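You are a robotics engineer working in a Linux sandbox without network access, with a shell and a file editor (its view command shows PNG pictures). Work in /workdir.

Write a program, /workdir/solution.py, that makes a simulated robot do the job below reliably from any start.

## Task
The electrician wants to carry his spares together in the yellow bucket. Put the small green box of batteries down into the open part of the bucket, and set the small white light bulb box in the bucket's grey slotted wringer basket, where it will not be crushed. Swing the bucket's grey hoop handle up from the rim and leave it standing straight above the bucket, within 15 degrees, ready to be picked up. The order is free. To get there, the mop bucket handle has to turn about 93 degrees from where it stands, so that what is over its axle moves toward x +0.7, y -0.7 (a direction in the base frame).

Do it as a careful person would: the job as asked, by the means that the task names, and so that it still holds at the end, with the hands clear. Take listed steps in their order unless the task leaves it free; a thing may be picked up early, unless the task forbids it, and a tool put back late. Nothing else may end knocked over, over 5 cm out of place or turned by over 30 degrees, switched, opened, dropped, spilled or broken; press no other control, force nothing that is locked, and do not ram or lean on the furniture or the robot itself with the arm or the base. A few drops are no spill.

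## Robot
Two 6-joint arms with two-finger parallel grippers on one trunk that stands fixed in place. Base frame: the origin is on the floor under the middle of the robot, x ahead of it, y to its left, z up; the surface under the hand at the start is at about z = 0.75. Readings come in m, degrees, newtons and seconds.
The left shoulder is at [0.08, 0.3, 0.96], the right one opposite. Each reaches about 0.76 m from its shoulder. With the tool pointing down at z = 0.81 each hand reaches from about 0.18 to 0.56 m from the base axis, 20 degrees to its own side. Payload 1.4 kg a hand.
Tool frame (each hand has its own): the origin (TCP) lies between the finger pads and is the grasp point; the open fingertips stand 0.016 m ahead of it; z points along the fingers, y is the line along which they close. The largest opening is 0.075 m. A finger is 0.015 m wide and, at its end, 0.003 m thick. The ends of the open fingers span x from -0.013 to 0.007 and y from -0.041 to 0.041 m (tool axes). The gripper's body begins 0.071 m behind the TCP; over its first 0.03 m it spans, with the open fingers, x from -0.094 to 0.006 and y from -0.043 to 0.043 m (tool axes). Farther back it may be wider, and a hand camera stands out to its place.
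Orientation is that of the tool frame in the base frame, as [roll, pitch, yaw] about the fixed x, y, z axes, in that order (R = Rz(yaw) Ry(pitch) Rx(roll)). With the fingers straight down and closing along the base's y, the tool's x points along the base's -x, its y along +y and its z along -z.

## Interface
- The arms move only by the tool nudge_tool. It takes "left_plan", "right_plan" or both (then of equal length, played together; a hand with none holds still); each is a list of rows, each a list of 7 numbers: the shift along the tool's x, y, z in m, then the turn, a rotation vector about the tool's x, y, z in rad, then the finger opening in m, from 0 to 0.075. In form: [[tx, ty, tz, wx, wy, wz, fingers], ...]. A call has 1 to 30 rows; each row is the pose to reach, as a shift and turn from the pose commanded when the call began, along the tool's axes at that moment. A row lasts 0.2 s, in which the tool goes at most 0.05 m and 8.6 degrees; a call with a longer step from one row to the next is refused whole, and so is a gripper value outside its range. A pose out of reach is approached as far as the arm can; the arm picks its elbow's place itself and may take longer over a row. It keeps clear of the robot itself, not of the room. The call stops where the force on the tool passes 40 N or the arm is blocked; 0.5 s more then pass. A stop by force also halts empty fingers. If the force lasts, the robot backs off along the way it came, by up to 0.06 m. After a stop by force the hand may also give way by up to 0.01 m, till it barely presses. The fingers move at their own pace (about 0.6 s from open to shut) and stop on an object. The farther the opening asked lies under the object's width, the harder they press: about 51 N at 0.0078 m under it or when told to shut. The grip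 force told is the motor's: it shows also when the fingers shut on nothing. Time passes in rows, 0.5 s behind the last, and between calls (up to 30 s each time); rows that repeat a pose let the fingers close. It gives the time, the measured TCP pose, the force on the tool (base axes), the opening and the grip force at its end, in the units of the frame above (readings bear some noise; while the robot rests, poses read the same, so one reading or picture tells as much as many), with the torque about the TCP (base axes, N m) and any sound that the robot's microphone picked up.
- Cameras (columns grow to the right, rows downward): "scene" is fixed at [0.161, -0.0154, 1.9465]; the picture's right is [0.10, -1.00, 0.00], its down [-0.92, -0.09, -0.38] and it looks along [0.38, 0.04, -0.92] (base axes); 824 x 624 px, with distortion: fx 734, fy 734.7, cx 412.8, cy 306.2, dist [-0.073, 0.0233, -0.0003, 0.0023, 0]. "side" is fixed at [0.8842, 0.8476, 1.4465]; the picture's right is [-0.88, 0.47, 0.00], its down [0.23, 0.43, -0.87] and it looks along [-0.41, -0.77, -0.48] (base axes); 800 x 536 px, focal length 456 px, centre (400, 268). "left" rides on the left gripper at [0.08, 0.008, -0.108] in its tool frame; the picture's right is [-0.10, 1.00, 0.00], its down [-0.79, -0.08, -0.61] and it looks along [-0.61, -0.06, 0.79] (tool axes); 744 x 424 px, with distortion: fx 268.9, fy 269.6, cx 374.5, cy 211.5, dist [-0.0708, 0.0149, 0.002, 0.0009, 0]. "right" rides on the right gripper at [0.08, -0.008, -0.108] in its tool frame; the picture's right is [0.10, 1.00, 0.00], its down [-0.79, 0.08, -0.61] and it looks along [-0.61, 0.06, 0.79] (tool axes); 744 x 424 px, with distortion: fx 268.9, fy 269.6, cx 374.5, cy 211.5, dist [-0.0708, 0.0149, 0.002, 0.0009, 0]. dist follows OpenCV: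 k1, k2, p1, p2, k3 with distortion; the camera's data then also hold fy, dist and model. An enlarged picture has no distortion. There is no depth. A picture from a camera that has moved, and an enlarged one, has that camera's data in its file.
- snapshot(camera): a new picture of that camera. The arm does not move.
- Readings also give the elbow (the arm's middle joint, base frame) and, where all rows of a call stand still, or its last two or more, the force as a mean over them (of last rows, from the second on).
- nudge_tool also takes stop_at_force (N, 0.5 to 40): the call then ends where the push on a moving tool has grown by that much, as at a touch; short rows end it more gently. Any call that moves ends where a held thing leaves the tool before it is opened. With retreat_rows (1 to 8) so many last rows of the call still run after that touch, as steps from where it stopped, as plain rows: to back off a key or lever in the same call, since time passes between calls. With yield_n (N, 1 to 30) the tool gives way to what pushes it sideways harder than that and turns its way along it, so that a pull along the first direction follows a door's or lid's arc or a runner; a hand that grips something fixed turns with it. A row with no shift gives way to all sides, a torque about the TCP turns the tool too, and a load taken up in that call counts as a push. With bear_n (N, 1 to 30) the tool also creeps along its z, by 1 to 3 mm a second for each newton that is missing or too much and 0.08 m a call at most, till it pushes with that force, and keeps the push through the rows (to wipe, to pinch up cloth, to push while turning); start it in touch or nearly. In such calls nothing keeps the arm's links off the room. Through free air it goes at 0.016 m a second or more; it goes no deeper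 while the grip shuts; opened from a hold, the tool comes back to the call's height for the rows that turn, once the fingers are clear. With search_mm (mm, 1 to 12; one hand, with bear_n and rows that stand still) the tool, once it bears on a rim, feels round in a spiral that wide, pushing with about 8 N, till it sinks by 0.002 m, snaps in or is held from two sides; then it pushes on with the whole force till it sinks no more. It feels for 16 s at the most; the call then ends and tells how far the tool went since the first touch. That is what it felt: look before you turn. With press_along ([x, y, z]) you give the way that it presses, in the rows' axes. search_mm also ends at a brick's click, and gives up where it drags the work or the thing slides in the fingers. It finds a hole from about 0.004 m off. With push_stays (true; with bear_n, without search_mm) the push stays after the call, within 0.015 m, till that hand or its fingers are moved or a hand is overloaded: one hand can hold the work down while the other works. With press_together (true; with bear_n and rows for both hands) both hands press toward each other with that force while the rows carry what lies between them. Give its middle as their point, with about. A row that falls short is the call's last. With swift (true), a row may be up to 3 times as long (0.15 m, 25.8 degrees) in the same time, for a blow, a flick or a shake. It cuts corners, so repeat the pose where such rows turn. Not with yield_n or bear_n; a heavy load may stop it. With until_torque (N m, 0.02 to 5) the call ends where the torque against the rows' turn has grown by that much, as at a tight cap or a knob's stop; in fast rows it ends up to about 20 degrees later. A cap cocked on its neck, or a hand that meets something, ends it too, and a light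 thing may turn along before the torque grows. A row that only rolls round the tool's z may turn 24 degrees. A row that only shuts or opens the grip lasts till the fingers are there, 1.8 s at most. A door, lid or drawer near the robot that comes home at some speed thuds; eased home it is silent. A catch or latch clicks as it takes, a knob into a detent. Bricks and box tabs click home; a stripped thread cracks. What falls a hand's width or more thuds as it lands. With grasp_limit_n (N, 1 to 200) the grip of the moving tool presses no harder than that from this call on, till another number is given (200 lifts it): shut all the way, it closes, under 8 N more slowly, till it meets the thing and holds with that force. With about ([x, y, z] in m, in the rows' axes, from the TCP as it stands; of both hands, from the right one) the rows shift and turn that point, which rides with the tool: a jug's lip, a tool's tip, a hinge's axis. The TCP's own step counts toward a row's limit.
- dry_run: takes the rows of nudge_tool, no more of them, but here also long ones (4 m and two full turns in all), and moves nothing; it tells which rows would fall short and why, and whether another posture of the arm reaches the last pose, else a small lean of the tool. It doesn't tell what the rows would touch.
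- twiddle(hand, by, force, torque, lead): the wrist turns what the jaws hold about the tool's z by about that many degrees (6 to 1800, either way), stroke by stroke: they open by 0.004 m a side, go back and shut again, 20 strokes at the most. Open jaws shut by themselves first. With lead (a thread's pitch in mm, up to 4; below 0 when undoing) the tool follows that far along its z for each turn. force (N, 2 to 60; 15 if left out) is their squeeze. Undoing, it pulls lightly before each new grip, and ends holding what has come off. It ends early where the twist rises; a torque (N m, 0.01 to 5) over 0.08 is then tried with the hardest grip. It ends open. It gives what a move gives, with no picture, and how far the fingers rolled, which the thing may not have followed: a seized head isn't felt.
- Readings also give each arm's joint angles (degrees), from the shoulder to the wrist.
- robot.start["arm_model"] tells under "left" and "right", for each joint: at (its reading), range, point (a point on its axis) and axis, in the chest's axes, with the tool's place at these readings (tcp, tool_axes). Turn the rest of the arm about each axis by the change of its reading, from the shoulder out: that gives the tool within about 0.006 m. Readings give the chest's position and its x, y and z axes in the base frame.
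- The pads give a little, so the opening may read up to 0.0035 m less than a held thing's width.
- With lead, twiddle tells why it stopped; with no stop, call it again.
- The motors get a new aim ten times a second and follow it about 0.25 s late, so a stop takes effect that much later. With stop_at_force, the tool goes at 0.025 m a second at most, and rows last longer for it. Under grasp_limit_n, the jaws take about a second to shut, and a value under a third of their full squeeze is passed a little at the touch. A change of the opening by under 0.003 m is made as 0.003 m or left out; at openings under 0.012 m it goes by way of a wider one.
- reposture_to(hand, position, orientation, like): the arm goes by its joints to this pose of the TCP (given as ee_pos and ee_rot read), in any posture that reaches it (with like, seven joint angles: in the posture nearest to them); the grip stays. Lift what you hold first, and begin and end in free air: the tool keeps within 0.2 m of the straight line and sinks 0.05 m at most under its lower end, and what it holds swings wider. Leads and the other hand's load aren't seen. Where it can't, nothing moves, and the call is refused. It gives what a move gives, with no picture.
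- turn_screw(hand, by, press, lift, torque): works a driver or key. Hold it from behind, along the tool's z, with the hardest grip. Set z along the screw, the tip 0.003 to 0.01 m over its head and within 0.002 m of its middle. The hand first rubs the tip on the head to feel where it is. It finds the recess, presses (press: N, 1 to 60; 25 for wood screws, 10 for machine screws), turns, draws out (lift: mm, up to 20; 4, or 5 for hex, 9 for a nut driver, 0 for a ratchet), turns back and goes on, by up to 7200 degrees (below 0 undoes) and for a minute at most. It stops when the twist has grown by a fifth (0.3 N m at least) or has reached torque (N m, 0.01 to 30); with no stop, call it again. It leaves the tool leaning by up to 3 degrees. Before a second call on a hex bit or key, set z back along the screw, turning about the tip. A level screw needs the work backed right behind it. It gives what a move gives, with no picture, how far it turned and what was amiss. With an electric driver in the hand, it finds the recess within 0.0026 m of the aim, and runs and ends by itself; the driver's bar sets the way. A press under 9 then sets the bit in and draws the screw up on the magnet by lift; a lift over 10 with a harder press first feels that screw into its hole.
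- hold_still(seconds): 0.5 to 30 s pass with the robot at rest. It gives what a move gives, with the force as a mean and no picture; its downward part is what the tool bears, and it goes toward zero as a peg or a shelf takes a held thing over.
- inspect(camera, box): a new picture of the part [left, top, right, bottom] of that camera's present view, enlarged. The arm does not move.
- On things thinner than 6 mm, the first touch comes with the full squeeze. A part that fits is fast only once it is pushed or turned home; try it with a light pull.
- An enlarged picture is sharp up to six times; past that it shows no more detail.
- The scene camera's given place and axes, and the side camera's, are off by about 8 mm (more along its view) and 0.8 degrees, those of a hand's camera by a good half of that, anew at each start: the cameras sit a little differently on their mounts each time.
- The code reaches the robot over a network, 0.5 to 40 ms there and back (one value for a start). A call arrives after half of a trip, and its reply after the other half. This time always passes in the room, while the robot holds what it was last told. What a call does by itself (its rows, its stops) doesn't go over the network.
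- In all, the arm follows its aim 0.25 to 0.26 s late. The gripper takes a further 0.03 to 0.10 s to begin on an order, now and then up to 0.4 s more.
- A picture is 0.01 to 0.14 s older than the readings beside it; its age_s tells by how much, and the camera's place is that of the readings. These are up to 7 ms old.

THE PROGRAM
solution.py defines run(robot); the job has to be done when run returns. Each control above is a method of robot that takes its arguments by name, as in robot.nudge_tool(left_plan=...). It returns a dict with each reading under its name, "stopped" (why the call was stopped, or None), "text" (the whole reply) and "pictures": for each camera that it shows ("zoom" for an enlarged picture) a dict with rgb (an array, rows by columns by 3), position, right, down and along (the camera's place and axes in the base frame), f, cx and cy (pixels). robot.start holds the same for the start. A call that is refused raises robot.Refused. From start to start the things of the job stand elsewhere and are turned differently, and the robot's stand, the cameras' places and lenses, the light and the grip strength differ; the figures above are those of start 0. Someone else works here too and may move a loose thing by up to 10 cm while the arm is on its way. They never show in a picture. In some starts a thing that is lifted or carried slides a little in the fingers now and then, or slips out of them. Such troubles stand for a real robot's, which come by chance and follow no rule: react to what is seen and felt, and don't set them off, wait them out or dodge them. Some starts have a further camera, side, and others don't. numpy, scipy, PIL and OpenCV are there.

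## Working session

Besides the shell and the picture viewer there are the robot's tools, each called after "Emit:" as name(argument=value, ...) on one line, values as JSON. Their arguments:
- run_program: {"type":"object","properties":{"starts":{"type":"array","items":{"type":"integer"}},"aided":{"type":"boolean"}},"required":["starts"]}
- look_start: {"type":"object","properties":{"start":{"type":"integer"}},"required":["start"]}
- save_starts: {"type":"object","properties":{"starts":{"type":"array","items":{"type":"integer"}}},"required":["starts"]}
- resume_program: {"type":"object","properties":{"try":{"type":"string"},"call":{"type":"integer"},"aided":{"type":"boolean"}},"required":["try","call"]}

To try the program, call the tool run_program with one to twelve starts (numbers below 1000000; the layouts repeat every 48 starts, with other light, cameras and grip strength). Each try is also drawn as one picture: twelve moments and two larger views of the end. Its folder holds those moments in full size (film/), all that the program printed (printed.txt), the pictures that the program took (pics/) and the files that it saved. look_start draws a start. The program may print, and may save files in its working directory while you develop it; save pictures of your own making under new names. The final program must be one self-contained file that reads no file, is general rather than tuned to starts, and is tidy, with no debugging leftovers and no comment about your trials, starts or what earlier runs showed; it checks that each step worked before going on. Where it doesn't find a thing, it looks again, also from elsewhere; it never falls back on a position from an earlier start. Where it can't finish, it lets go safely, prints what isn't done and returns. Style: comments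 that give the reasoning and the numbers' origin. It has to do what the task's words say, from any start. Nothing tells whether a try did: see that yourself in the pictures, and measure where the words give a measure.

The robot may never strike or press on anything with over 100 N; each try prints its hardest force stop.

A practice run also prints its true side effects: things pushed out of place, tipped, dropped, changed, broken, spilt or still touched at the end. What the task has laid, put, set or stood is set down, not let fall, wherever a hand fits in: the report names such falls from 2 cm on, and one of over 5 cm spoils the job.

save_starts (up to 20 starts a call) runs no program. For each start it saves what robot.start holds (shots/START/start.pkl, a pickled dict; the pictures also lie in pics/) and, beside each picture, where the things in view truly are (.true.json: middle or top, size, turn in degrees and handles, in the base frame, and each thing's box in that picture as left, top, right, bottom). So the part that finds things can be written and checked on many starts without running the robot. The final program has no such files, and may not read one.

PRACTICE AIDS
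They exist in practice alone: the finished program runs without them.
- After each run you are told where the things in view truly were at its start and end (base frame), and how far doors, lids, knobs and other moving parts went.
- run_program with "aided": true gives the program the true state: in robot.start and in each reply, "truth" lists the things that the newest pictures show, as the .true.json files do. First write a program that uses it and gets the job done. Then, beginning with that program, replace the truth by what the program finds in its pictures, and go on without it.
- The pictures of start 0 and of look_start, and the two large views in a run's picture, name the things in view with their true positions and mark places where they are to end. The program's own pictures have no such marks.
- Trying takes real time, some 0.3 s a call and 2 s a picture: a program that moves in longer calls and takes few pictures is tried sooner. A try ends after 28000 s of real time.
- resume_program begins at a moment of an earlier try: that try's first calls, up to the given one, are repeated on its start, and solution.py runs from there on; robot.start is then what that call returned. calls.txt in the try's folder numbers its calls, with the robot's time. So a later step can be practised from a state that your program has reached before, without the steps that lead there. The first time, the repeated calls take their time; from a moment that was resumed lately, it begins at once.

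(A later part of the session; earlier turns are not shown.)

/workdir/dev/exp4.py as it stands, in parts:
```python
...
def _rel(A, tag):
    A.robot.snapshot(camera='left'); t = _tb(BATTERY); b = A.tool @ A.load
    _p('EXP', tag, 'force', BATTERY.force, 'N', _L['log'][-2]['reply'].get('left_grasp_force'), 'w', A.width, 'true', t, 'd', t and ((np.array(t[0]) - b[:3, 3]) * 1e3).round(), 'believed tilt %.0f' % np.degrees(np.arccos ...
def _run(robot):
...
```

Emit:
run_program(starts=[116,124,132,86,51,81], aided=true)

```text
start 116: the program ran to its end; ended at 216 s after 139 calls; force stops 0; side effects: none; picture: runs/021_start116/film.png
truly, at the start (base frame, m): battery box middle [0.767, 0.409, 0.78], turned -72.0 degrees; mop bucket middle [0.613, 0.012, 0.895], turned -135.0 degrees; bulb box middle [0.349, -0.116, 0.8], turned 45.0 degrees; mop bucket top [0.567, -0.034, 0.907], turned -135.0 degrees; mop bucket handle middle [0.547, 0.077, 0.991], turned to 93.0 degrees (shut 93.0, open -93.0); checked napkin middle [0.384, -0.4, 0.75], its own corners [[0.437, -0.533, 0.751], [0.517, -0.352, 0.751], [0.335, -0.272, 0.751], [0.256, -0.453, 0.751]], 100% lying open; tea flask middle [0.544, -0.209, 0.862], turned 53.0 degrees; flask cap middle [0.544, -0.209, 0.966], turned 53.0 degrees; mug middle [0.656, -0.46, 0.796], turned 83.0 degrees
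truly, at the end (base frame, m): battery box middle [0.799, 0.39, 0.78], turned -6.0 degrees; mop bucket middle [0.613, 0.012, 0.895], turned -135.0 degrees; bulb box middle [0.349, -0.116, 0.8], turned 45.0 degrees; mop bucket top [0.567, -0.034, 0.907], turned -135.0 degrees; mop bucket handle middle [0.547, 0.077, 0.991], turned to 93.0 degrees (shut 93.0, open -93.0); flask cap middle [0.544, -0.209, 0.966], turned 53.0 degrees; checked napkin middle [0.384, -0.4, 0.75], its own corners [[0.437, -0.533, 0.751], [0.517, -0.352, 0.751], [0.335, -0.272, 0.751], [0.256, -0.453, 0.751]], 100% lying open; tea flask middle [0.544, -0.209, 0.862], turned 53.0 degrees; mug middle [0.656, -0.46, 0.796], turned 83.0 degrees
truly, parts that move: mop bucket handle turns from 93 (shut) to -93 (open) degrees: 93 at the start, 93 to 93 on the way, 93 at the end
216 s: real time 696 s, cpu 19 s

start 124: the program ran to its end; ended at 216 s after 138 calls; force stops 0; side effects: none; picture: runs/021_start124/film.png
truly, at the start (base frame, m): battery box middle [0.776, 0.404, 0.78], turned -98.0 degrees; mop bucket middle [0.577, -0.024, 0.895], turned -135.0 degrees; bulb box middle [0.314, -0.151, 0.8], turned 45.0 degrees; mop bucket top [0.531, -0.07, 0.907], turned -135.0 degrees; mop bucket handle middle [0.512, 0.042, 0.991], turned to 93.0 degrees (shut 93.0, open -93.0); checked napkin middle [0.349, -0.435, 0.75], its own corners [[0.402, -0.568, 0.751], [0.481, -0.388, 0.751], [0.3, -0.307, 0.751], [0.221, -0.488, 0.751]], 100% lying open; tea flask middle [0.509, -0.244, 0.862], turned 53.0 degrees; flask cap middle [0.509, -0.244, 0.966], turned 53.0 degrees; mug middle [0.62, -0.496, 0.796], turned 83.0 degrees
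truly, at the end (base frame, m): battery box middle [0.784, 0.426, 0.78], turned -176.0 degrees; mop bucket middle [0.577, -0.024, 0.895], turned -135.0 degrees; bulb box middle [0.314, -0.151, 0.8], turned 45.0 degrees; mop bucket top [0.531, -0.07, 0.907], turned -135.0 degrees; mop bucket handle middle [0.512, 0.042, 0.991], turned to 93.0 degrees (shut 93.0, open -93.0); flask cap middle [0.509, -0.244, 0.966], turned 53.0 degrees; tea flask middle [0.509, -0.244, 0.862], turned 53.0 degrees; checked napkin middle [0.349, -0.435, 0.75], its own corners [[0.402, -0.568, 0.751], [0.481, -0.388, 0.751], [0.3, -0.307, 0.751], [0.221, -0.488, 0.751]], 100% lying open; mug middle [0.62, -0.496, 0.796], turned 83.0 degrees
truly, parts that move: mop bucket handle turns from 93 (shut) to -93 (open) degrees: 93 at the start, 93 to 93 on the way, 93 at the end
216 s: real time 661 s, cpu 20 s

start 132: the program ran to its end; ended at 246 s after 138 calls; force stops 0; side effects: battery box was dropped, not set down; battery box was let fall 6 cm into its place; picture: runs/021_start132/film.png
truly, at the start (base frame, m): battery box middle [0.79, 0.388, 0.78], turned -106.0 degrees; mop bucket middle [0.577, -0.024, 0.895], turned -135.0 degrees; bulb box middle [0.314, -0.151, 0.8], turned 45.0 degrees; mop bucket top [0.531, -0.07, 0.907], turned -135.0 degrees; mop bucket handle middle [0.512, 0.042, 0.991], turned to 93.0 degrees (shut 93.0, open -93.0); checked napkin middle [0.349, -0.435, 0.75], its own corners [[0.402, -0.568, 0.751], [0.481, -0.388, 0.751], [0.3, -0.307, 0.751], [0.221, -0.488, 0.751]], 100% lying open; tea flask middle [0.509, -0.244, 0.862], turned 53.0 degrees; flask cap middle [0.509, -0.244, 0.966], turned 53.0 degrees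; mug middle [0.62, -0.496, 0.796], turned 83.0 degrees
truly, at the end (base frame, m): battery box middle [0.728, 0.312, 0.77], turned 171.0 degrees; mop bucket middle [0.567, -0.052, 0.895], turned -130.0 degrees; bulb box middle [0.314, -0.151, 0.8], turned 45.0 degrees; mop bucket top [0.526, -0.102, 0.907], turned -130.0 degrees; mop bucket handle middle [0.495, 0.007, 0.991], turned to 93.0 degrees (shut 93.0, open -93.0); flask cap middle [0.509, -0.244, 0.966], turned 53.0 degrees; checked napkin middle [0.349, -0.435, 0.75], its own corners [[0.402, -0.568, 0.751], [0.481, -0.388, 0.751], [0.3, -0.307, 0.751], [0.221, -0.488, 0.751]], 100% lying open; mug middle [0.62, -0.496, 0.796], turned 83.0 degrees
truly, parts that move: mop bucket handle turns from 93 (shut) to -93 (open) degrees: 93 at the start, 86.9 to 93 on the way, 93 at the end
246 s: real time 777 s, cpu 30 s

start 86: the program ran to its end; ended at 172 s after 116 calls; force stops 0; side effects: none; picture: runs/021_start86/film.png
truly, at the start (base frame, m): battery box middle [0.795, 0.36, 0.78], turned -44.0 degrees; mop bucket middle [0.577, -0.024, 0.895], turned -135.0 degrees; bulb box middle [0.314, -0.151, 0.8], turned 45.0 degrees; mop bucket top [0.531, -0.07, 0.907], turned -135.0 degrees; mop bucket handle middle [0.512, 0.042, 0.991], turned to 93.0 degrees (shut 93.0, open -93.0); checked napkin middle [0.349, -0.435, 0.75], its own corners [[0.402, -0.568, 0.751], [0.481, -0.388, 0.751], [0.3, -0.307, 0.751], [0.221, -0.488, 0.751]], 100% lying open; tea flask middle [0.509, -0.244, 0.862], turned 53.0 degrees; flask cap middle [0.509, -0.244, 0.966], turned 53.0 degrees; mug middle [0.62, -0.496, 0.796], turned 83.0 degrees
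truly, at the end (base frame, m): battery box middle [0.738, 0.319, 0.78], turned -11.0 degrees; mop bucket middle [0.577, -0.024, 0.895], turned -135.0 degrees; bulb box middle [0.314, -0.151, 0.8], turned 45.0 degrees; mop bucket top [0.531, -0.07, 0.907], turned -135.0 degrees; mop bucket handle middle [0.512, 0.042, 0.991], turned to 93.0 degrees (shut 93.0, open -93.0); flask cap middle [0.509, -0.244, 0.966], turned 53.0 degrees; tea flask middle [0.509, -0.244, 0.862], turned 53.0 degrees; checked napkin middle [0.349, -0.435, 0.75], its own corners [[0.402, -0.568, 0.751], [0.481, -0.388, 0.751], [0.3, -0.307, 0.751], [0.221, -0.488, 0.751]], 100% lying open; mug middle [0.62, -0.496, 0.796], turned 83.0 degrees
truly, parts that move: mop bucket handle turns from 93 (shut) to -93 (open) degrees: 93 at the start, 93 to 93 on the way, 93 at the end
172 s: real time 557 s, cpu 17 s

start 51: the program ran to its end; ended at 180 s after 124 calls; force stops 0; side effects: none; picture: runs/021_start51/film.png
truly, at the start (base frame, m): battery box middle [0.695, 0.279, 0.78], turned -81.0 degrees; mop bucket middle [0.613, 0.012, 0.895], turned -135.0 degrees; bulb box middle [0.349, -0.116, 0.8], turned 45.0 degrees; mop bucket top [0.567, -0.034, 0.907], turned -135.0 degrees; mop bucket handle middle [0.547, 0.077, 0.991], turned to 93.0 degrees (shut 93.0, open -93.0); checked napkin middle [0.384, -0.4, 0.75], its own corners [[0.437, -0.533, 0.751], [0.517, -0.352, 0.751], [0.335, -0.272, 0.751], [0.256, -0.453, 0.751]], 100% lying open; tea flask middle [0.544, -0.209, 0.862], turned 53.0 degrees; flask cap middle [0.544, -0.209, 0.966], turned 53.0 degrees; mug middle [0.656, -0.46, 0.796], turned 83.0 degrees
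truly, at the end (base frame, m): battery box middle [0.667, 0.222, 0.78], turned -18.0 degrees; mop bucket middle [0.612, 0.002, 0.895], turned -131.0 degrees; bulb box middle [0.349, -0.116, 0.8], turned 45.0 degrees; mop bucket top [0.569, -0.046, 0.907], turned -131.0 degrees; mop bucket handle middle [0.543, 0.064, 0.991], turned to 93.0 degrees (shut 93.0, open -93.0); flask cap middle [0.544, -0.209, 0.966], turned 53.0 degrees; checked napkin middle [0.384, -0.4, 0.75], its own corners [[0.437, -0.533, 0.751], [0.517, -0.352, 0.751], [0.335, -0.272, 0.751], [0.256, -0.453, 0.751]], 100% lying open; tea flask middle [0.544, -0.209, 0.862], turned 53.0 degrees; mug middle [0.656, -0.46, 0.796], turned 83.0 degrees
truly, parts that move: mop bucket handle turns from 93 (shut) to -93 (open) degrees: 93 at the start, 87.9 to 93 on the way, 93 at the end
180 s: real time 621 s, cpu 19 s

start 81: the program ran to its end; ended at 205 s after 133 calls; force stops 0; side effects: none; picture: runs/021_start81/film.png
truly, at the start (base frame, m): battery box middle [0.789, 0.317, 0.78], turned -45.0 degrees; mop bucket middle [0.648, -0.024, 0.895], turned -135.0 degrees; bulb box middle [0.384, -0.151, 0.8], turned 45.0 degrees; mop bucket top [0.602, -0.07, 0.907], turned -135.0 degrees; mop bucket handle middle [0.582, 0.042, 0.991], turned to 93.0 degrees (shut 93.0, open -93.0); checked napkin middle [0.42, -0.435, 0.75], its own corners [[0.473, -0.568, 0.751], [0.552, -0.388, 0.751], [0.371, -0.307, 0.751], [0.291, -0.488, 0.751]], 100% lying open; tea flask middle [0.58, -0.244, 0.862], turned 53.0 degrees; flask cap middle [0.58, -0.244, 0.966], turned 53.0 degrees; mug middle [0.691, -0.496, 0.796], turned 83.0 degrees
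truly, at the end (base frame, m): battery box middle [0.798, 0.33, 0.78], turned -8.0 degrees; mop bucket middle [0.648, -0.024, 0.895], turned -135.0 degrees; bulb box middle [0.384, -0.151, 0.8], turned 45.0 degrees; mop bucket top [0.602, -0.07, 0.907], turned -135.0 degrees; mop bucket handle middle [0.582, 0.042, 0.991], turned to 93.0 degrees (shut 93.0, open -93.0); flask cap middle [0.58, -0.244, 0.966], turned 53.0 degrees; checked napkin middle [0.42, -0.435, 0.75], its own corners [[0.473, -0.568, 0.751], [0.552, -0.388, 0.751], [0.371, -0.307, 0.751], [0.291, -0.488, 0.751]], 100% lying open; tea flask middle [0.58, -0.244, 0.862], turned 53.0 degrees
truly, parts that move: mop bucket handle turns from 93 (shut) to -93 (open) degrees: 93 at the start, 93 to 93 on the way, 93 at the end
205 s: real time 635 s, cpu 16 s
```

```bash
cd /workdir; for r in 116 124 132 86 51 81; do echo == $r; grep -E "EXP" runs/021_start$r/trace.txt | sed -E 's/true \(\[[^]]*\], [-0-9.]*,/tilt/; s/believed tilt/bt/; s/EXP //; s/force //' | cut -c1-100 | awk '{printf "%s%s", $0, (NR%2?" || ":"\n")}' | tr -s ' '; echo; done
```

```text
== 116
 19.3 #9 hard 200 || 80.0 #37 lifted 20 N 17.1 w 0.0399 tilt 0) d [-5. 4. -6.] bt 1
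 81.8 #39 carried 20 N 17.0 w 0.0399 tilt 1) d [-5. 5. -5.] bt 1 || 83.5 #41 back 20 N 17.1 w 0.0399 tilt 0) d [-5. 2. -4.] bt 1
 105.9 #56 lifted 20 N 17.0 w 0.04 tilt 0) d [-5. 2. -6.] bt 1 || 107.9 #58 carried 20 N 16.4 w 0.04 tilt 0) d [-5. 5. -5.] bt 1
 109.6 #60 back 20 N 16.5 w 0.04 tilt 0) d [-4. 2. -4.] bt 1 || 128.7 #74 lifted 200 N 57.0 w 0.04 tilt 0) d [-5. 3. -5.] bt 1
 130.6 #76 carried 200 N 57.4 w 0.04 tilt 0) d [-5. 5. -4.] bt 1 || 132.5 #78 back 200 N 54.4 w 0.0396 tilt 1) d [-4. 3. -4.] bt 1
 151.2 #92 lifted 200 N 57.0 w 0.04 tilt 0) d [-4. 2. -5.] bt 1 || 153.2 #94 carried 200 N 56.9 w 0.04 tilt 0) d [-4. 5. -5.] bt 1
 155.2 #96 back 200 N 56.9 w 0.04 tilt 0) d [-3. 2. -4.] bt 1 || 175.6 #110 lifted 20 N 17.7 w 0.0399 tilt 2) d [-4. 4. -6.] bt 1
 177.5 #112 carried 20 N 16.9 w 0.0399 tilt 2) d [-4. 6. -5.] bt 1 || 179.5 #114 back 20 N 17.0 w 0.0399 tilt 2) d [-4. 3. -4.] bt 1
 198.8 #128 lifted 200 N 56.7 w 0.0398 tilt 0) d [-3. 2. -6.] bt 1 || 200.7 #130 carried 200 N 57.1 w 0.0398 tilt 0) d [-3. 6. -5.] bt 1
 202.7 #132 back 200 N 55.9 w 0.0398 tilt 1) d [-2. 3. -3.] bt 2 || 
== 124
 19.1 #9 hard 200 || 81.0 #37 lifted 20 N 16.4 w 0.0403 tilt 0) d [-11. 8. -5.] bt 1
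 82.9 #39 carried 20 N 16.9 w 0.0403 tilt 0) d [-11. 9. -4.] bt 1 || 84.8 #41 back 20 N 16.2 w 0.0403 tilt 1) d [-10. 7. -3.] bt 1
 105.4 #55 lifted 20 N 16.0 w 0.04 tilt 3) d [-12. 6. -5.] bt 0 || 107.4 #57 carried 20 N 15.7 w 0.04 tilt 3) d [-11. 8. -4.] bt 0
 109.3 #59 back 20 N 16.3 w 0.04 tilt 3) d [-12. 6. -4.] bt 1 || 128.9 #73 lifted 200 N 56.2 w 0.04 tilt 0) d [-11. 6. -4.] bt 1
 130.9 #75 carried 200 N 54.2 w 0.0396 tilt 4) d [-12. 9. -5.] bt 1 || 132.8 #77 back 200 N 54.2 w 0.0396 tilt 3) d [-12. 6. -5.] bt 1
 151.2 #91 lifted 200 N 56.8 w 0.0396 tilt 1) d [-10. 7. -3.] bt 1 || 153.1 #93 carried 200 N 56.3 w 0.0396 tilt 1) d [-11. 9. -2.] bt 1
 155.0 #95 back 200 N 57.7 w 0.0396 tilt 1) d [-10. 7. -2.] bt 1 || 176.0 #109 lifted 20 N 16.9 w 0.04 tilt 1) d [-11. 6. -4.] bt 1
 178.0 #111 carried 20 N 17.2 w 0.04 tilt 1) d [-11. 9. -3.] bt 1 || 179.9 #113 back 20 N 17.0 w 0.04 tilt 1) d [-11. 6. -3.] bt 1
 199.8 #127 lifted 200 N 57.1 w 0.0396 tilt 0) d [-13. 7. -5.] bt 1 || 201.8 #129 carried 200 N 57.0 w 0.0396 tilt 0) d [-12. 9. -3.] bt 1
 203.7 #131 back 200 N 56.5 w 0.0396 tilt 4) d [-12. 6. -5.] bt 1 || 
== 132
 19.7 #9 hard 200 || 83.2 #37 LOST 20 the left hand lost its hold
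 101.5 #49 lifted 20 N 17.8 w 0.0403 tilt 0) d [-4. 7. -7.] bt 1 || 103.8 #51 carried 20 N 20.4 w 0.0399 tilt 2) d [-3. 8. -5.] bt 1
 105.6 #53 back 20 N 20.2 w 0.0399 tilt 2) d [-3. 5. -5.] bt 1 || 125.4 #67 lifted 200 N 51.9 w 0.0403 tilt 0) d [-3. 4. -7.] bt 1
 127.4 #69 carried 200 N 51.8 w 0.0403 tilt 0) d [-2. 8. -5.] bt 1 || 129.3 #71 back 200 N 49.1 w 0.0395 tilt 3) d [-3. 5. -6.] bt 1
 136.2 #76 LOST 200 the left arm was stopped: out of reach || 151.8 #87 lifted 200 N 52.2 w 0.0403 tilt 0) d [-2. 6. -5.] bt 0
 154.3 #88 LOST 200 the left hand lost its hold || 210.7 #116 lifted 20 N 19.2 w 0.06 tilt 91) d [ 3. 10. -6.] bt 90
 212.4 #118 carried 20 N 19.5 w 0.06 tilt 91) d [ 3. 11. -6.] bt 90 || 214.2 #120 back 20 N 18.9 w 0.06 tilt 90) d [ 3. 6. -4.] bt 89
 237.8 #134 LOST 200 the left hand lost its hold || 
== 86
 19.5 #9 hard 35 || 44.6 #22 lifted 20 N 16.5 w 0.04 tilt 6) d [-12. -3. -6.] bt 1
 46.6 #24 carried 20 N 17.0 w 0.04 tilt 6) d [-12. 0. -6.] bt 0 || 48.6 #26 back 20 N 16.9 w 0.04 tilt 6) d [-12. -3. -5.] bt 0
 71.3 #39 LOST 20 the left hand lost its hold || 88.3 #51 lifted 35 N 33.2 w 0.0403 tilt 0) d [-17. -1. -3.] bt 1
 90.1 #53 carried 35 N 33.3 w 0.0403 tilt 0) d [-17. 1. -2.] bt 1 || 91.8 #55 back 35 N 33.1 w 0.0403 tilt 0) d [-17. -2. -2.] bt 1
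 110.6 #69 lifted 35 N 30.4 w 0.0403 tilt 1) d [-17. -2. -4.] bt 0 || 112.3 #71 carried 35 N 30.1 w 0.0403 tilt 0) d [-16. 2. -3.] bt 0
 114.1 #73 back 35 N 30.5 w 0.0403 tilt 1) d [-17. -2. -3.] bt 0 || 133.8 #87 lifted 20 N 16.4 w 0.0403 tilt 3) d [-19. -2. -4.] bt 1
 135.6 #89 carried 20 N 16.4 w 0.0403 tilt 3) d [-19. 3. -2.] bt 1 || 137.3 #91 back 20 N 16.6 w 0.0403 tilt 3) d [-19. -2. -3.] bt 1
 156.2 #105 lifted 35 N 30.5 w 0.0403 tilt 0) d [-19. -1. -3.] bt 1 || 158.1 #107 carried 35 N 30.7 w 0.0403 tilt 0) d [-18. 1. -2.] bt 1
 159.8 #109 back 35 N 30.7 w 0.0403 tilt 0) d [-19. -1. -2.] bt 1 || 
== 51
 19.0 #9 hard 35 || 47.7 #22 lifted 20 N 19.8 w 0.0403 tilt 3) d [ 3. -4. -2.] bt 1
 49.6 #24 carried 20 N 19.5 w 0.0403 tilt 4) d [ 4. -0. -1.] bt 3 || 51.6 #26 back 20 N 20.0 w 0.0403 tilt 3) d [ 3. -4. -1.] bt 1
 74.6 #41 lifted 20 N 20.1 w 0.0399 tilt 0) d [ 0. -5. -5.] bt 1 || 76.4 #43 carried 20 N 20.1 w 0.0399 tilt 2) d [ 0. -0. -4.] bt 1
 78.1 #45 back 20 N 20.6 w 0.0399 tilt 0) d [ 0. -5. -3.] bt 1 || 97.7 #59 lifted 35 N 31.0 w 0.0399 tilt 0) d [-0. -5. -5.] bt 0
 99.4 #61 carried 35 N 30.5 w 0.0399 tilt 2) d [ 0. -0. -4.] bt 1 || 101.2 #63 back 35 N 30.2 w 0.0399 tilt 0) d [-0. -5. -3.] bt 1
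 119.5 #77 lifted 35 N 33.3 w 0.0399 tilt 1) d [-1. -5. -5.] bt 0 || 121.3 #79 carried 35 N 33.0 w 0.0399 tilt 3) d [ 1. 0. -3.] bt 2
 123.0 #81 back 35 N 32.9 w 0.0399 tilt 0) d [-1. -5. -3.] bt 1 || 142.3 #95 lifted 20 N 18.8 w 0.0403 tilt 1) d [ 0. -5. -4.] bt 1
 144.1 #97 carried 20 N 17.9 w 0.0399 tilt 4) d [ 0. 1. -4.] bt 1 || 146.0 #99 back 20 N 17.9 w 0.0399 tilt 2) d [-0. -5. -4.] bt 1
 164.6 #113 lifted 35 N 29.5 w 0.0403 tilt 0) d [-1. -5. -5.] bt 1 || 166.3 #115 carried 35 N 29.3 w 0.0399 tilt 2) d [ 0. 0. -3.] bt 1
 168.1 #117 back 35 N 29.0 w 0.0399 tilt 0) d [-1. -6. -3.] bt 1 || 
== 81
 19.5 #9 hard 35 || 57.2 #28 lifted 20 N 16.4 w 0.0401 tilt 0) d [ 3. 10. -5.] bt 1
 59.0 #30 carried 20 N 17.3 w 0.0401 tilt 0) d [ 4. 10. -4.] bt 1 || 60.8 #32 back 20 N 16.9 w 0.0401 tilt 1) d [ 4. 8. -2.] bt 1
 81.3 #46 lifted 20 N 17.4 w 0.0401 tilt 0) d [ 4. 9. -5.] bt 0 || 83.1 #48 carried 20 N 16.9 w 0.0401 tilt 0) d [ 6. 11. -5.] bt 1
 84.9 #50 back 20 N 17.0 w 0.0401 tilt 0) d [ 6. 8. -3.] bt 0 || 104.4 #64 lifted 35 N 32.1 w 0.0399 tilt 0) d [ 5. 8. -5.] bt 0
 106.2 #66 carried 35 N 33.7 w 0.0399 tilt 0) d [ 6. 10. -5.] bt 1 || 108.0 #68 back 35 N 33.1 w 0.0399 tilt 0) d [ 6. 8. -3.] bt 0
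 128.2 #82 lifted 35 N 32.2 w 0.0399 tilt 0) d [ 3. 9. -3.] bt 1 || 130.2 #84 carried 35 N 32.1 w 0.0399 tilt 0) d [ 5. 12. -3.] bt 1
 132.2 #86 back 35 N 31.7 w 0.0399 tilt 0) d [ 4. 9. -1.] bt 1 || 158.1 #102 lifted 20 N 17.5 w 0.0399 tilt 0) d [ 7. 9. -4.] bt 0
 160.1 #104 carried 20 N 16.7 w 0.0399 tilt 0) d [ 8. 11. -4.] bt 0 || 162.2 #106 back 20 N 16.9 w 0.0399 tilt 0) d [ 6. 9. -3.] bt 0
 185.0 #121 lifted 35 N 35.3 w 0.0399 tilt 1) d [ 4. 9. -4.] bt 0 || 186.9 #123 carried 35 N 34.5 w 0.0399 tilt 0) d [ 6. 11. -5.] bt 0
 188.9 #125 back 35 N 35.3 w 0.0399 tilt 0) d [ 4. 9. -2.] bt 1 || 
```

```bash
cd /workdir/dev; wc -l src/*.py; cat build.sh; cat ed.py
```

```text
  103 src/a_base.py
  278 src/b_vision.py
  112 src/c_models.py
  172 src/d_boxes.py
  145 src/e_body.py
  314 src/f_plan.py
  265 src/g_scene.py
  395 src/h_job.py
 1784 total
#!/bin/bash
# build.sh dev LIMIT | final
cd /workdir/dev
cat src/*.py > ../solution.py
if [ "$1" = dev ]; then sed "s/LIMIT/$2/" tail.py >> ../solution.py; fi
python -m py_compile ../solution.py && wc -l ../solution.py; python -m pyflakes ../solution.py 2>/dev/null | head
def sub(f,a,b):
    s=open('/workdir/dev/src/'+f).read(); assert s.count(a)==1,(f,a,s.count(a)); open('/workdir/dev/src/'+f,'w').write(s.replace(a,b))
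def between(f,a,z,b):
    "replace from a up to (not including) z; z=None: to the end"
    s=open('/workdir/dev/src/'+f).read(); assert s.count(a)==1,(f,a,s.count(a)); i=s.index(a); j=len(s) if z is None else s.index(z,i+1); open('/workdir/dev/src/'+f,'w').write(s[:i]+b+s[j:])
```

```bash
cd /workdir/dev; sed -n 1,420p src/h_job.py
```

```text
# ---------------------------------------------------------------- the job

FORK = 0.025  # an opening at which the hoop's band lies loosely between the fingers


class Job:
    """The steps of the job. Each may be begun again after a Trouble, from whatever state that has left."""

    def __init__(self, robot):
        self.robot, self.scene = robot, Scene()
        self.left, self.right = self.arms = [Arm(robot, name, self.scene) for name in ("left", "right")]
        self.home = None  # the bucket's place before it was swung
        self.seen = {}  # each box's pose when it was last seen on the table
        self.pinch_height = LIP[2] + 0.006  # of the TCP: the fingertips cover the lip, and stay 0.006 m over the lying hoop
        self.hoop_radius = 0.1455  # of the fingertips on the lying hoop: midway between the lip and the band's edge

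    # ------------------------------------------------------------ looking

    def overview(self):
        """A picture from the scene camera, with the arms marked as covering it."""
        picture = self.scene.fixed_picture(self.robot.snapshot(camera="scene")["pictures"]["scene"])
        for arm in self.arms:
            picture.hide(apply(inverse(self.scene.camera(picture)), body(arm.joints, arm.side, arm.hand)))
        return picture

    def pictures_from_above(self):
        """Yields pictures of the table: from the scene camera with the arms out of its way, then from the hands."""
        for arm in self.arms:
            arm.park()
        yield self.overview()
        for arm in self.arms:
            for swing in (0, 35):
                arm.travel(forward(np.array([swing, 0, 70, 65, 90, 0]), arm.side))
                yield arm.look()
            arm.park()

    def find_bucket(self):
        """Finds the bucket wherever it stands, and returns the picture that shows it."""
        scene = self.scene
        for picture in self.pictures_from_above():
            believed, guess = scene["bucket"], bucket_guess(picture, scene.camera(picture))
            guess[2] = believed[2] + wrap(guess[2] - believed[2])
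            for place in (guess, believed):
                scene.expect_bucket(place, (0.02, 0.02, 12))
                if scene.measure_bucket(picture):
                    return picture
        raise Trouble("the bucket is not to be seen")

    def glance(self, arm):
        """Measures the bucket from a hand, and tells whether it showed as believed.

        The joints' offsets change a little with posture and load, so the newest view is given more weight.
        """
        self.scene.loosen(arm.name, (0.08, 0.1, 0.1, 0.2, 0.2, 0.2))
        self.scene.loosen("bucket", (0.001, 0.001, 0.3))
        return self.scene.measure_bucket(arm.look())

    def confirm_bucket(self, arm):
        if not self.glance(arm):
            raise Trouble("the bucket is not where it was")

    def calibrate(self):
        """Shows each hand the bucket in postures that differ enough to tell its joints' offsets apart."""
        self.find_bucket()
        for arm, views in ((self.left, ((20, 0), (0, 0), (-22, -60))), (self.right, ((0, 0), (22, 60)))):
            for aside, roll in views:
                view = view_of_bucket(arm.side, self.scene, aside, roll)
                if view is not None:
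                    arm.travel(view)
                    self.confirm_bucket(arm)
            arm.park()

    def sighting(self, box, arm, picture, least=LIKE):
        """The pose at which a picture best shows the box on the table in the arm's reach, or None."""
        camera = self.scene.camera(self.scene.hide_bucket(picture))
        found = box.candidates(picture, camera, shoulder(arm.side), 0.85)
        if picture.fixed:
            found = self.enlarged(box, picture, [at[:3, 3] for _, at in found])
        return cheapest((-likeness, at) for likeness, at in found if likeness > least)

    def sightings(self, box, arm):
        """Yields poses at which the box seems to stand, looking again and from elsewhere for each."""
        for picture in self.pictures_from_above():
            at = self.sighting(box, arm, picture)
            if at is not None:
                yield at

    def enlarged(self, box, picture, places):
        """The box's likeliest poses in enlarged parts of the scene camera's picture, round four places at most."""
        found = []
        for _ in range(4):
            if not places or any(likeness > SURE for likeness, _ in found):
                break
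            middle = picture.project(apply(inverse(self.scene.camera(picture)), places[0]))
            low = np.clip(middle - [80, 60], 0, np.array(picture.size[::-1]) - [161, 121]).astype(int)
            reply = self.robot.inspect(camera="scene", box=[int(v) for v in (*low, *(low + [160, 120]))])
            zoom = self.scene.fixed_picture(reply["pictures"]["zoom"])
            found += box.candidates(zoom, self.scene.camera(zoom), places[0], 0.03)
            places = [place for place in places if np.linalg.norm(place - places[0]) > 0.03]
        return found

    def see_box(self, box, arm, believed):
        picture = self.scene.hide_bucket(arm.look())
        return box.close_up(picture, self.scene.camera(picture), believed)

    def find_box(self, box, arm):
        """The box's pose as the arm's camera sees it from near by: where it was seen last, or else anywhere."""
        arm.open(OPEN)
        last = [self.seen.pop(box)] if box in self.seen else []
        for guess in chain(last, islice(self.sightings(box, arm), 1), self.sightings(box, arm)):
            view = view_of_box(guess, arm.side, self.scene)
            if view is not None:
                arm.travel(view)
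                at = self.see_box(box, arm, guess)
                if at is not None:
                    self.seen[box] = at
                    return at
        raise Trouble(f"the {box.name} is not to be seen on the table")

    # ------------------------------------------------------------ the boxes

    def handle(self, box, arm, at, lift=True):
        """Lifts the box off the table if it can and may, or else turns it so that it can be taken."""
        def plan(at):
            ways = [(self.lift, grasp_of_box)] * lift + [(self.twist, twist_of_box), (self.push, turning_push)]
            inward = unit((shoulder(arm.side) - at[:3, 3]) * [1, 1, 0])
            # How far the box is may be judged 0.012 m too high, so it is not given up before that has been tried.
            for nearer, (act, planner) in product((0, 0.006, 0.012), ways):
                tools = planner(box, pose(nearer * inward) @ at, arm.side, self.scene)
                if tools is not None:
                    return act, tools
            raise Trouble(f"the {box.name} is out of reach")

        arm.travel(plan(at)[1][0])
        before, at = at, self.see_box(box, arm, at)
        if at is None or apart(before, at)[0] > 0.02:
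            return  # it has been moved meanwhile
        act, tools = plan(at)
        arm.reach(tools[0])
        arm.way_in = [arm.joints]
        act(box, arm, at, tools[1:])

    def lift(self, box, arm, at, tools):
        width = box.size[np.abs(tools[0][:3, 1] @ at[:3, :3]).argmax()]
        if arm.reach(tools[0], within=0.006, pace=0.012) < 0.012 and arm.grip(box.force, width - 0.008, width + 0.005):
            arm.box, arm.load, arm.force, arm.way_in = box, squared_up(at, arm.tool), box.weight * UP, []
            arm.line(drawn_back(arm.tool, 0.05, 0.01), pace=0.01)
        else:
            arm.let_go(OPEN, 0.03, 0.04)

    def twist(self, box, arm, at, tools):
        if (arm.reach(tools[0], within=0.006, pace=0.012) < 0.012
                and arm.grip(0.6 * box.force, box.size.min() - 0.008, OPEN - 0.005)):
            arm.line(*tools[1:], pace=0.012, free=False)
        arm.let_go(OPEN, 0.03, 0.04)

    def push(self, box, arm, at, tools):
        if arm.reach(tools[0], within=0.003, pace=0.012) < 0.012:
            # Pushed off its middle, the box slides at about a third of its weight.
            arm.force = arm.force + box.weight / 3 * unit((tools[-1] - tools[1])[:3, 3])
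            arm.line(*tools[1:], pace=0.006, free=False)
        arm.let_go(OPEN, 0.03, 0.04)

    def pick(self, box, arm):
        for _ in range(6):
            self.handle(box, arm, self.find_box(box, arm))
            if arm.box:
                return
        raise Trouble(f"the {box.name} could not be taken")

    def put_back(self, arm):
        """Stands the held box where it was taken, lying along the arm's reach, and lets go."""
        arm.look()
        tool = standing_on_table(arm.box, arm.load, self.seen[arm.box][:3, 3], arm.side, self.scene)
        arm.travel(shift(z=0.03) @ tool)
        arm.reach(shift(z=0.008) @ tool, pace=0.01)
        arm.set_down(tool, OPEN)
        arm.line(drawn_back(arm.tool, 0.015, 0.07))

    def line_up_battery(self):
        """Sees to it that the battery box can be taken also when the bucket has been swung toward it."""
        swung = self.scene.with_bucket_at(working_place(self.scene["bucket"]))
        for _ in range(5):
            at = self.find_box(BATTERY, self.left)
            if grasp_of_box(BATTERY, at, self.left.side, swung, gap=0.03):  # the swing ends 0.02 m off at the most
                return
            self.handle(BATTERY, self.left, at, lift=False)

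    def lower(self, arm, berth, guess):
        """Sets the held box down in the bucket by a way near the tool poses guess, and withdraws."""
        scene, box = self.scene, arm.box
        arm.travel(forward(nearest(scene.bucket @ guess[:1], arm.side)[0], arm.side))
        self.confirm_bucket(arm)
        path, clearance = descent(arm, berth, guess)
        if clearance < -0.003:  # the soft arm gives way by so much at 1 N or so
            raise Trouble(f"there is no room to lower the {box.name}")
        way = inverse(scene.bucket) @ forward(path, arm.side)
        for k, leg in enumerate(np.split(way, range(3, len(way), 2))):
            if k in (1, 2):  # while the camera still sees the rim
                self.glance(arm)
            tools = scene.bucket @ leg
            joints = [joints_for(tool, arm.side) for tool in tools]
            arm.follow(joints, 0.014)
            if apart(arm.tool, tools[-1])[0] > 0.005:
                arm.line(tools[-1], pace=CREEP)
            height = box.surface(arm.tool @ arm.load)[:, 2].min() - berth.spot[2]
            if apart(arm.tool, tools[-1])[0] > 0.012 and height > 0.015:
                raise Trouble(f"the hand is held up {height:.3f} m over the floor")
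            arm.way_in += joints
        at = box.settled(tools[-1] @ arm.load)
        arm.set_down(tools[-1], arm.width + berth.slack)
        arm.back_off(4)
        picture = arm.look()
        seen = box.close_up(picture, scene.camera(picture), at, berth.spot[2])
        arm.withdraw()
        if seen is None:  # in the bucket's shade it may not show, so the table has the last word
            if self.sighting(box, arm, next(self.pictures_from_above()), SURE) is not None:
                raise Trouble(f"the {box.name} is on the table, not in the bucket")

    def stow_bulb(self):
        arm = self.right
        if not arm.box:
            self.pick(BULB, arm)
        radial = heading(apply(self.scene.bucket, IN_BASKET.spot) - shoulder(arm.side)) - self.scene["bucket"][2]
        self.lower(arm, IN_BASKET, np.array([pointing((BASKET, 0, z), radial, BULB.tilt) for z in np.linspace(1.15, 0.99, 7)]))

    def stow_battery(self):
        arm = self.left
        self.right.park()
        if not turned_to_left_arm(self.scene["bucket"]):
            if arm.box:
                self.put_back(arm)
            self.line_up_battery()
            self.home = self.scene["bucket"] if self.home is None else self.home
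            self.swing(working_place(self.scene["bucket"]), turned_to_left_arm)
        if not arm.box:
            self.pick(BATTERY, arm)
        self.lower(arm, IN_OPEN_PART, WAY_DOWN)

    # ------------------------------------------------------------ the bucket

    def swing(self, goal, good):
        """Drags the bucket by the lip of its open end toward the place goal, until good(its place)."""
        arm, scene = self.left, self.scene
        for _ in range(3):
            if good(scene["bucket"]):
                return
            pinch = lip_pinch(swing_route(scene["bucket"], goal), arm.side, scene.hoop, self.pinch_height)
            if pinch is None:
                raise Trouble("the bucket's lip is out of reach")
            arm.open(0.055)
            arm.travel(drawn_back(scene.bucket @ pinch, 0.04, 0.04))
            self.confirm_bucket(arm)
            arm.reach(drawn_back(scene.bucket @ pinch, *OVER_LIP))
            try:
                if arm.reach(scene.bucket @ pinch, pace=0.012) < 0.01 and arm.grip(200, 0.007, 0.022):
                    self.drag(pinch, goal)
                elif not arm.opening:  # the fingers have shut on nothing, or on the hoop as well
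                    self.pinch_height += 0.004 * np.sign(arm.width - 0.015)
            finally:
                arm.relax()
                arm.let_go(0.055, 0.04, 0.025)
            scene.loosen("bucket", (0.01, 0.01, 4))
            if not scene.measure_bucket(self.overview()):
                self.find_bucket()
        if not good(scene["bucket"]):
            raise Trouble("the bucket does not follow the hand")

    def drag(self, pinch, goal):
        """Leads the pinched lip along the route leg by leg, and ahead of it by what the bucket is seen to trail."""
        arm, scene = self.left, self.scene
        route, hold, ahead = swing_route(scene["bucket"], goal), pinch, np.zeros(3)
        most = np.array([0.025, 0.025, 8])  # the soft arm and pads give by up to twice as much under the bucket's drag
        for leg in (route[1:4], route[4:6], route[6:8], route[8:], route[8:], route[8:]):
            arm.line(*(leg @ standing(ahead) @ pinch), pace=0.014, free=False)
            led = place_of(arm.tool @ inverse(hold) @ shift(z=LIP[2]))
            scene.expect_bucket((*led[:2], goal[2] + wrap(led[2] - goal[2])), (0.02, 0.02, 8))
            if scene.measure_bucket(self.overview()):
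                if at_place(scene["bucket"], goal, 0.01, 3):
                    break
                hold, trail = inverse(scene.bucket) @ arm.tool, place_of(inverse(scene.bucket) @ leg[-1])
                ahead = np.clip(ahead + np.clip(trail, -most, most), -2 * most, 2 * most)

    def swing_back(self):
        """Turns the bucket back, and stops a finger's width nearer to the robot so as not to shove what lies behind it."""
        if self.home is not None:
            goal = self.home - np.r_[0.014 * unit(self.home[:2]), 0]
            # The task lets things end 0.05 m and 30 degrees from where they stood.
            self.swing(goal, lambda place: at_place(place, self.home, 0.03, 10))

    # ------------------------------------------------------------ the hoop

    def survey(self):
        """Finds the bucket anew, and the angle of its hoop."""
        picture = self.find_bucket()
        angle = hoop_angle(picture, inverse(self.scene.camera(picture)) @ self.scene.bucket)
        self.scene.hoop = HOOP_AT_REST if angle > 65 else angle

    def lift_hoop(self):
        """Lifts the lying hoop by a third of its way, and leaves it resting on the lower fingertip."""
        arm, scene = self.left, self.scene

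        def arc(first, last):
            return along_hoop(scene, arm.side, first, last, self.hoop_radius)

        arm.open(0.04)
        arm.travel(arc(HOOP_AT_REST, 80)[0] @ shift(z=-0.06))
        self.confirm_bucket(arm)
        arm.reach(arc(HOOP_AT_REST, 80)[0] @ shift(z=-0.02))
        self.glance(arm)
        arm.way_in = [arm.joints]
        arm.reach(arc(HOOP_AT_REST, 80)[0], within=0.0025, pace=0.008)
        # The band lies under the lip and stands out by 0.012 m only, so the fingertips take just its edge.
        if not arm.grip(15, 0.003, 0.02):
            self.hoop_radius -= 0.003
            arm.open(0.04)
            raise Trouble("the fingertips missed the hoop")
        arm.line(*arc(HOOP_AT_REST, 80), pace=0.008, free=False)
        if apart(arm.tool, arc(80, 80)[0])[0] > 0.02:
            arm.line(arc(HOOP_AT_REST, 80)[0], pace=0.008, free=False)
            self.hoop_radius += 0.003
            arm.open(0.04)
            raise Trouble("the upper finger is caught under the lip")
        arm.way_in = []
        arm.line(*arc(80, 58), pace=0.01, free=False)
        arm.open(FORK)

    def push_hoop(self):
        """Pushes the hoop upright with one fingertip: a hold on the band would twist it and drag the bucket."""
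        arm, scene = self.left, self.scene

        def arc(first):
            # The fingertip meets the middle of the band. It stops 3 degrees short, which is the band's own thickness.
            return along_hoop(scene, arm.side, first, 3, HOOP[1] - 0.001, FORK)

        if scene.hoop > 65:
            self.lift_hoop()
            first = 62
        else:
            first = scene.hoop + 10
            arm.open(FORK)
            arm.travel(arc(first)[0] @ shift(z=-0.05))
        arm.line(*arc(first), pace=0.008, free=False)
        scene.hoop = 0
        arm.open(2 * FORK)  # this frees the band also if the fingertip has slipped under it
        arm.line(scene.bucket @ shift(0, 0.07, -0.01) @ inverse(scene.bucket) @ arm.tool, pace=0.012)

    def raise_hoop(self):
        # The task allows 15 degrees, and the scene camera tells the angle within 3.
        if self.scene.hoop > 10:
            self.push_hoop()
            self.survey()
        if abs(self.scene.hoop) > 10:
            raise Trouble(f"the hoop stands {self.scene.hoop:.0f} degrees from upright")

    # ------------------------------------------------------------ the whole

    def attempt(self, what, step, tries):
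        """Tries a step until it works, and tells whether it did. The hands are empty afterwards."""
        for k in range(tries):
            try:
                if k:
                    self.survey()
                step()
                return True
            except (Trouble, self.robot.Refused) as trouble:
                print(f"Trouble with {what}: {trouble}.")
        for arm in self.arms:
            if arm.box:
                try:
                    self.put_back(arm)
                except (Trouble, self.robot.Refused):
                    arm.open(OPEN)
        print(f"Not done: {what}.")
        return False

    def park(self):
        for arm in self.arms:
            arm.park()


def run(robot):
    job = Job(robot)
    if not job.attempt("finding the bucket, and so the whole job", job.calibrate, 3):
        return
    # The hoop comes last, since it stands in the way of the hands once it is up.
    done = [job.attempt("setting the bulb box in the basket", job.stow_bulb, 4),
            job.attempt("putting the battery box in the bucket", job.stow_battery, 5),
            job.attempt("turning the bucket back", job.swing_back, 2),
            job.attempt("raising the hoop", job.raise_hoop, 4),
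            job.attempt("taking the hands away", job.park, 2)]
    if all(done):
        print("Done: both boxes are in the bucket and its hoop stands upright.")
```

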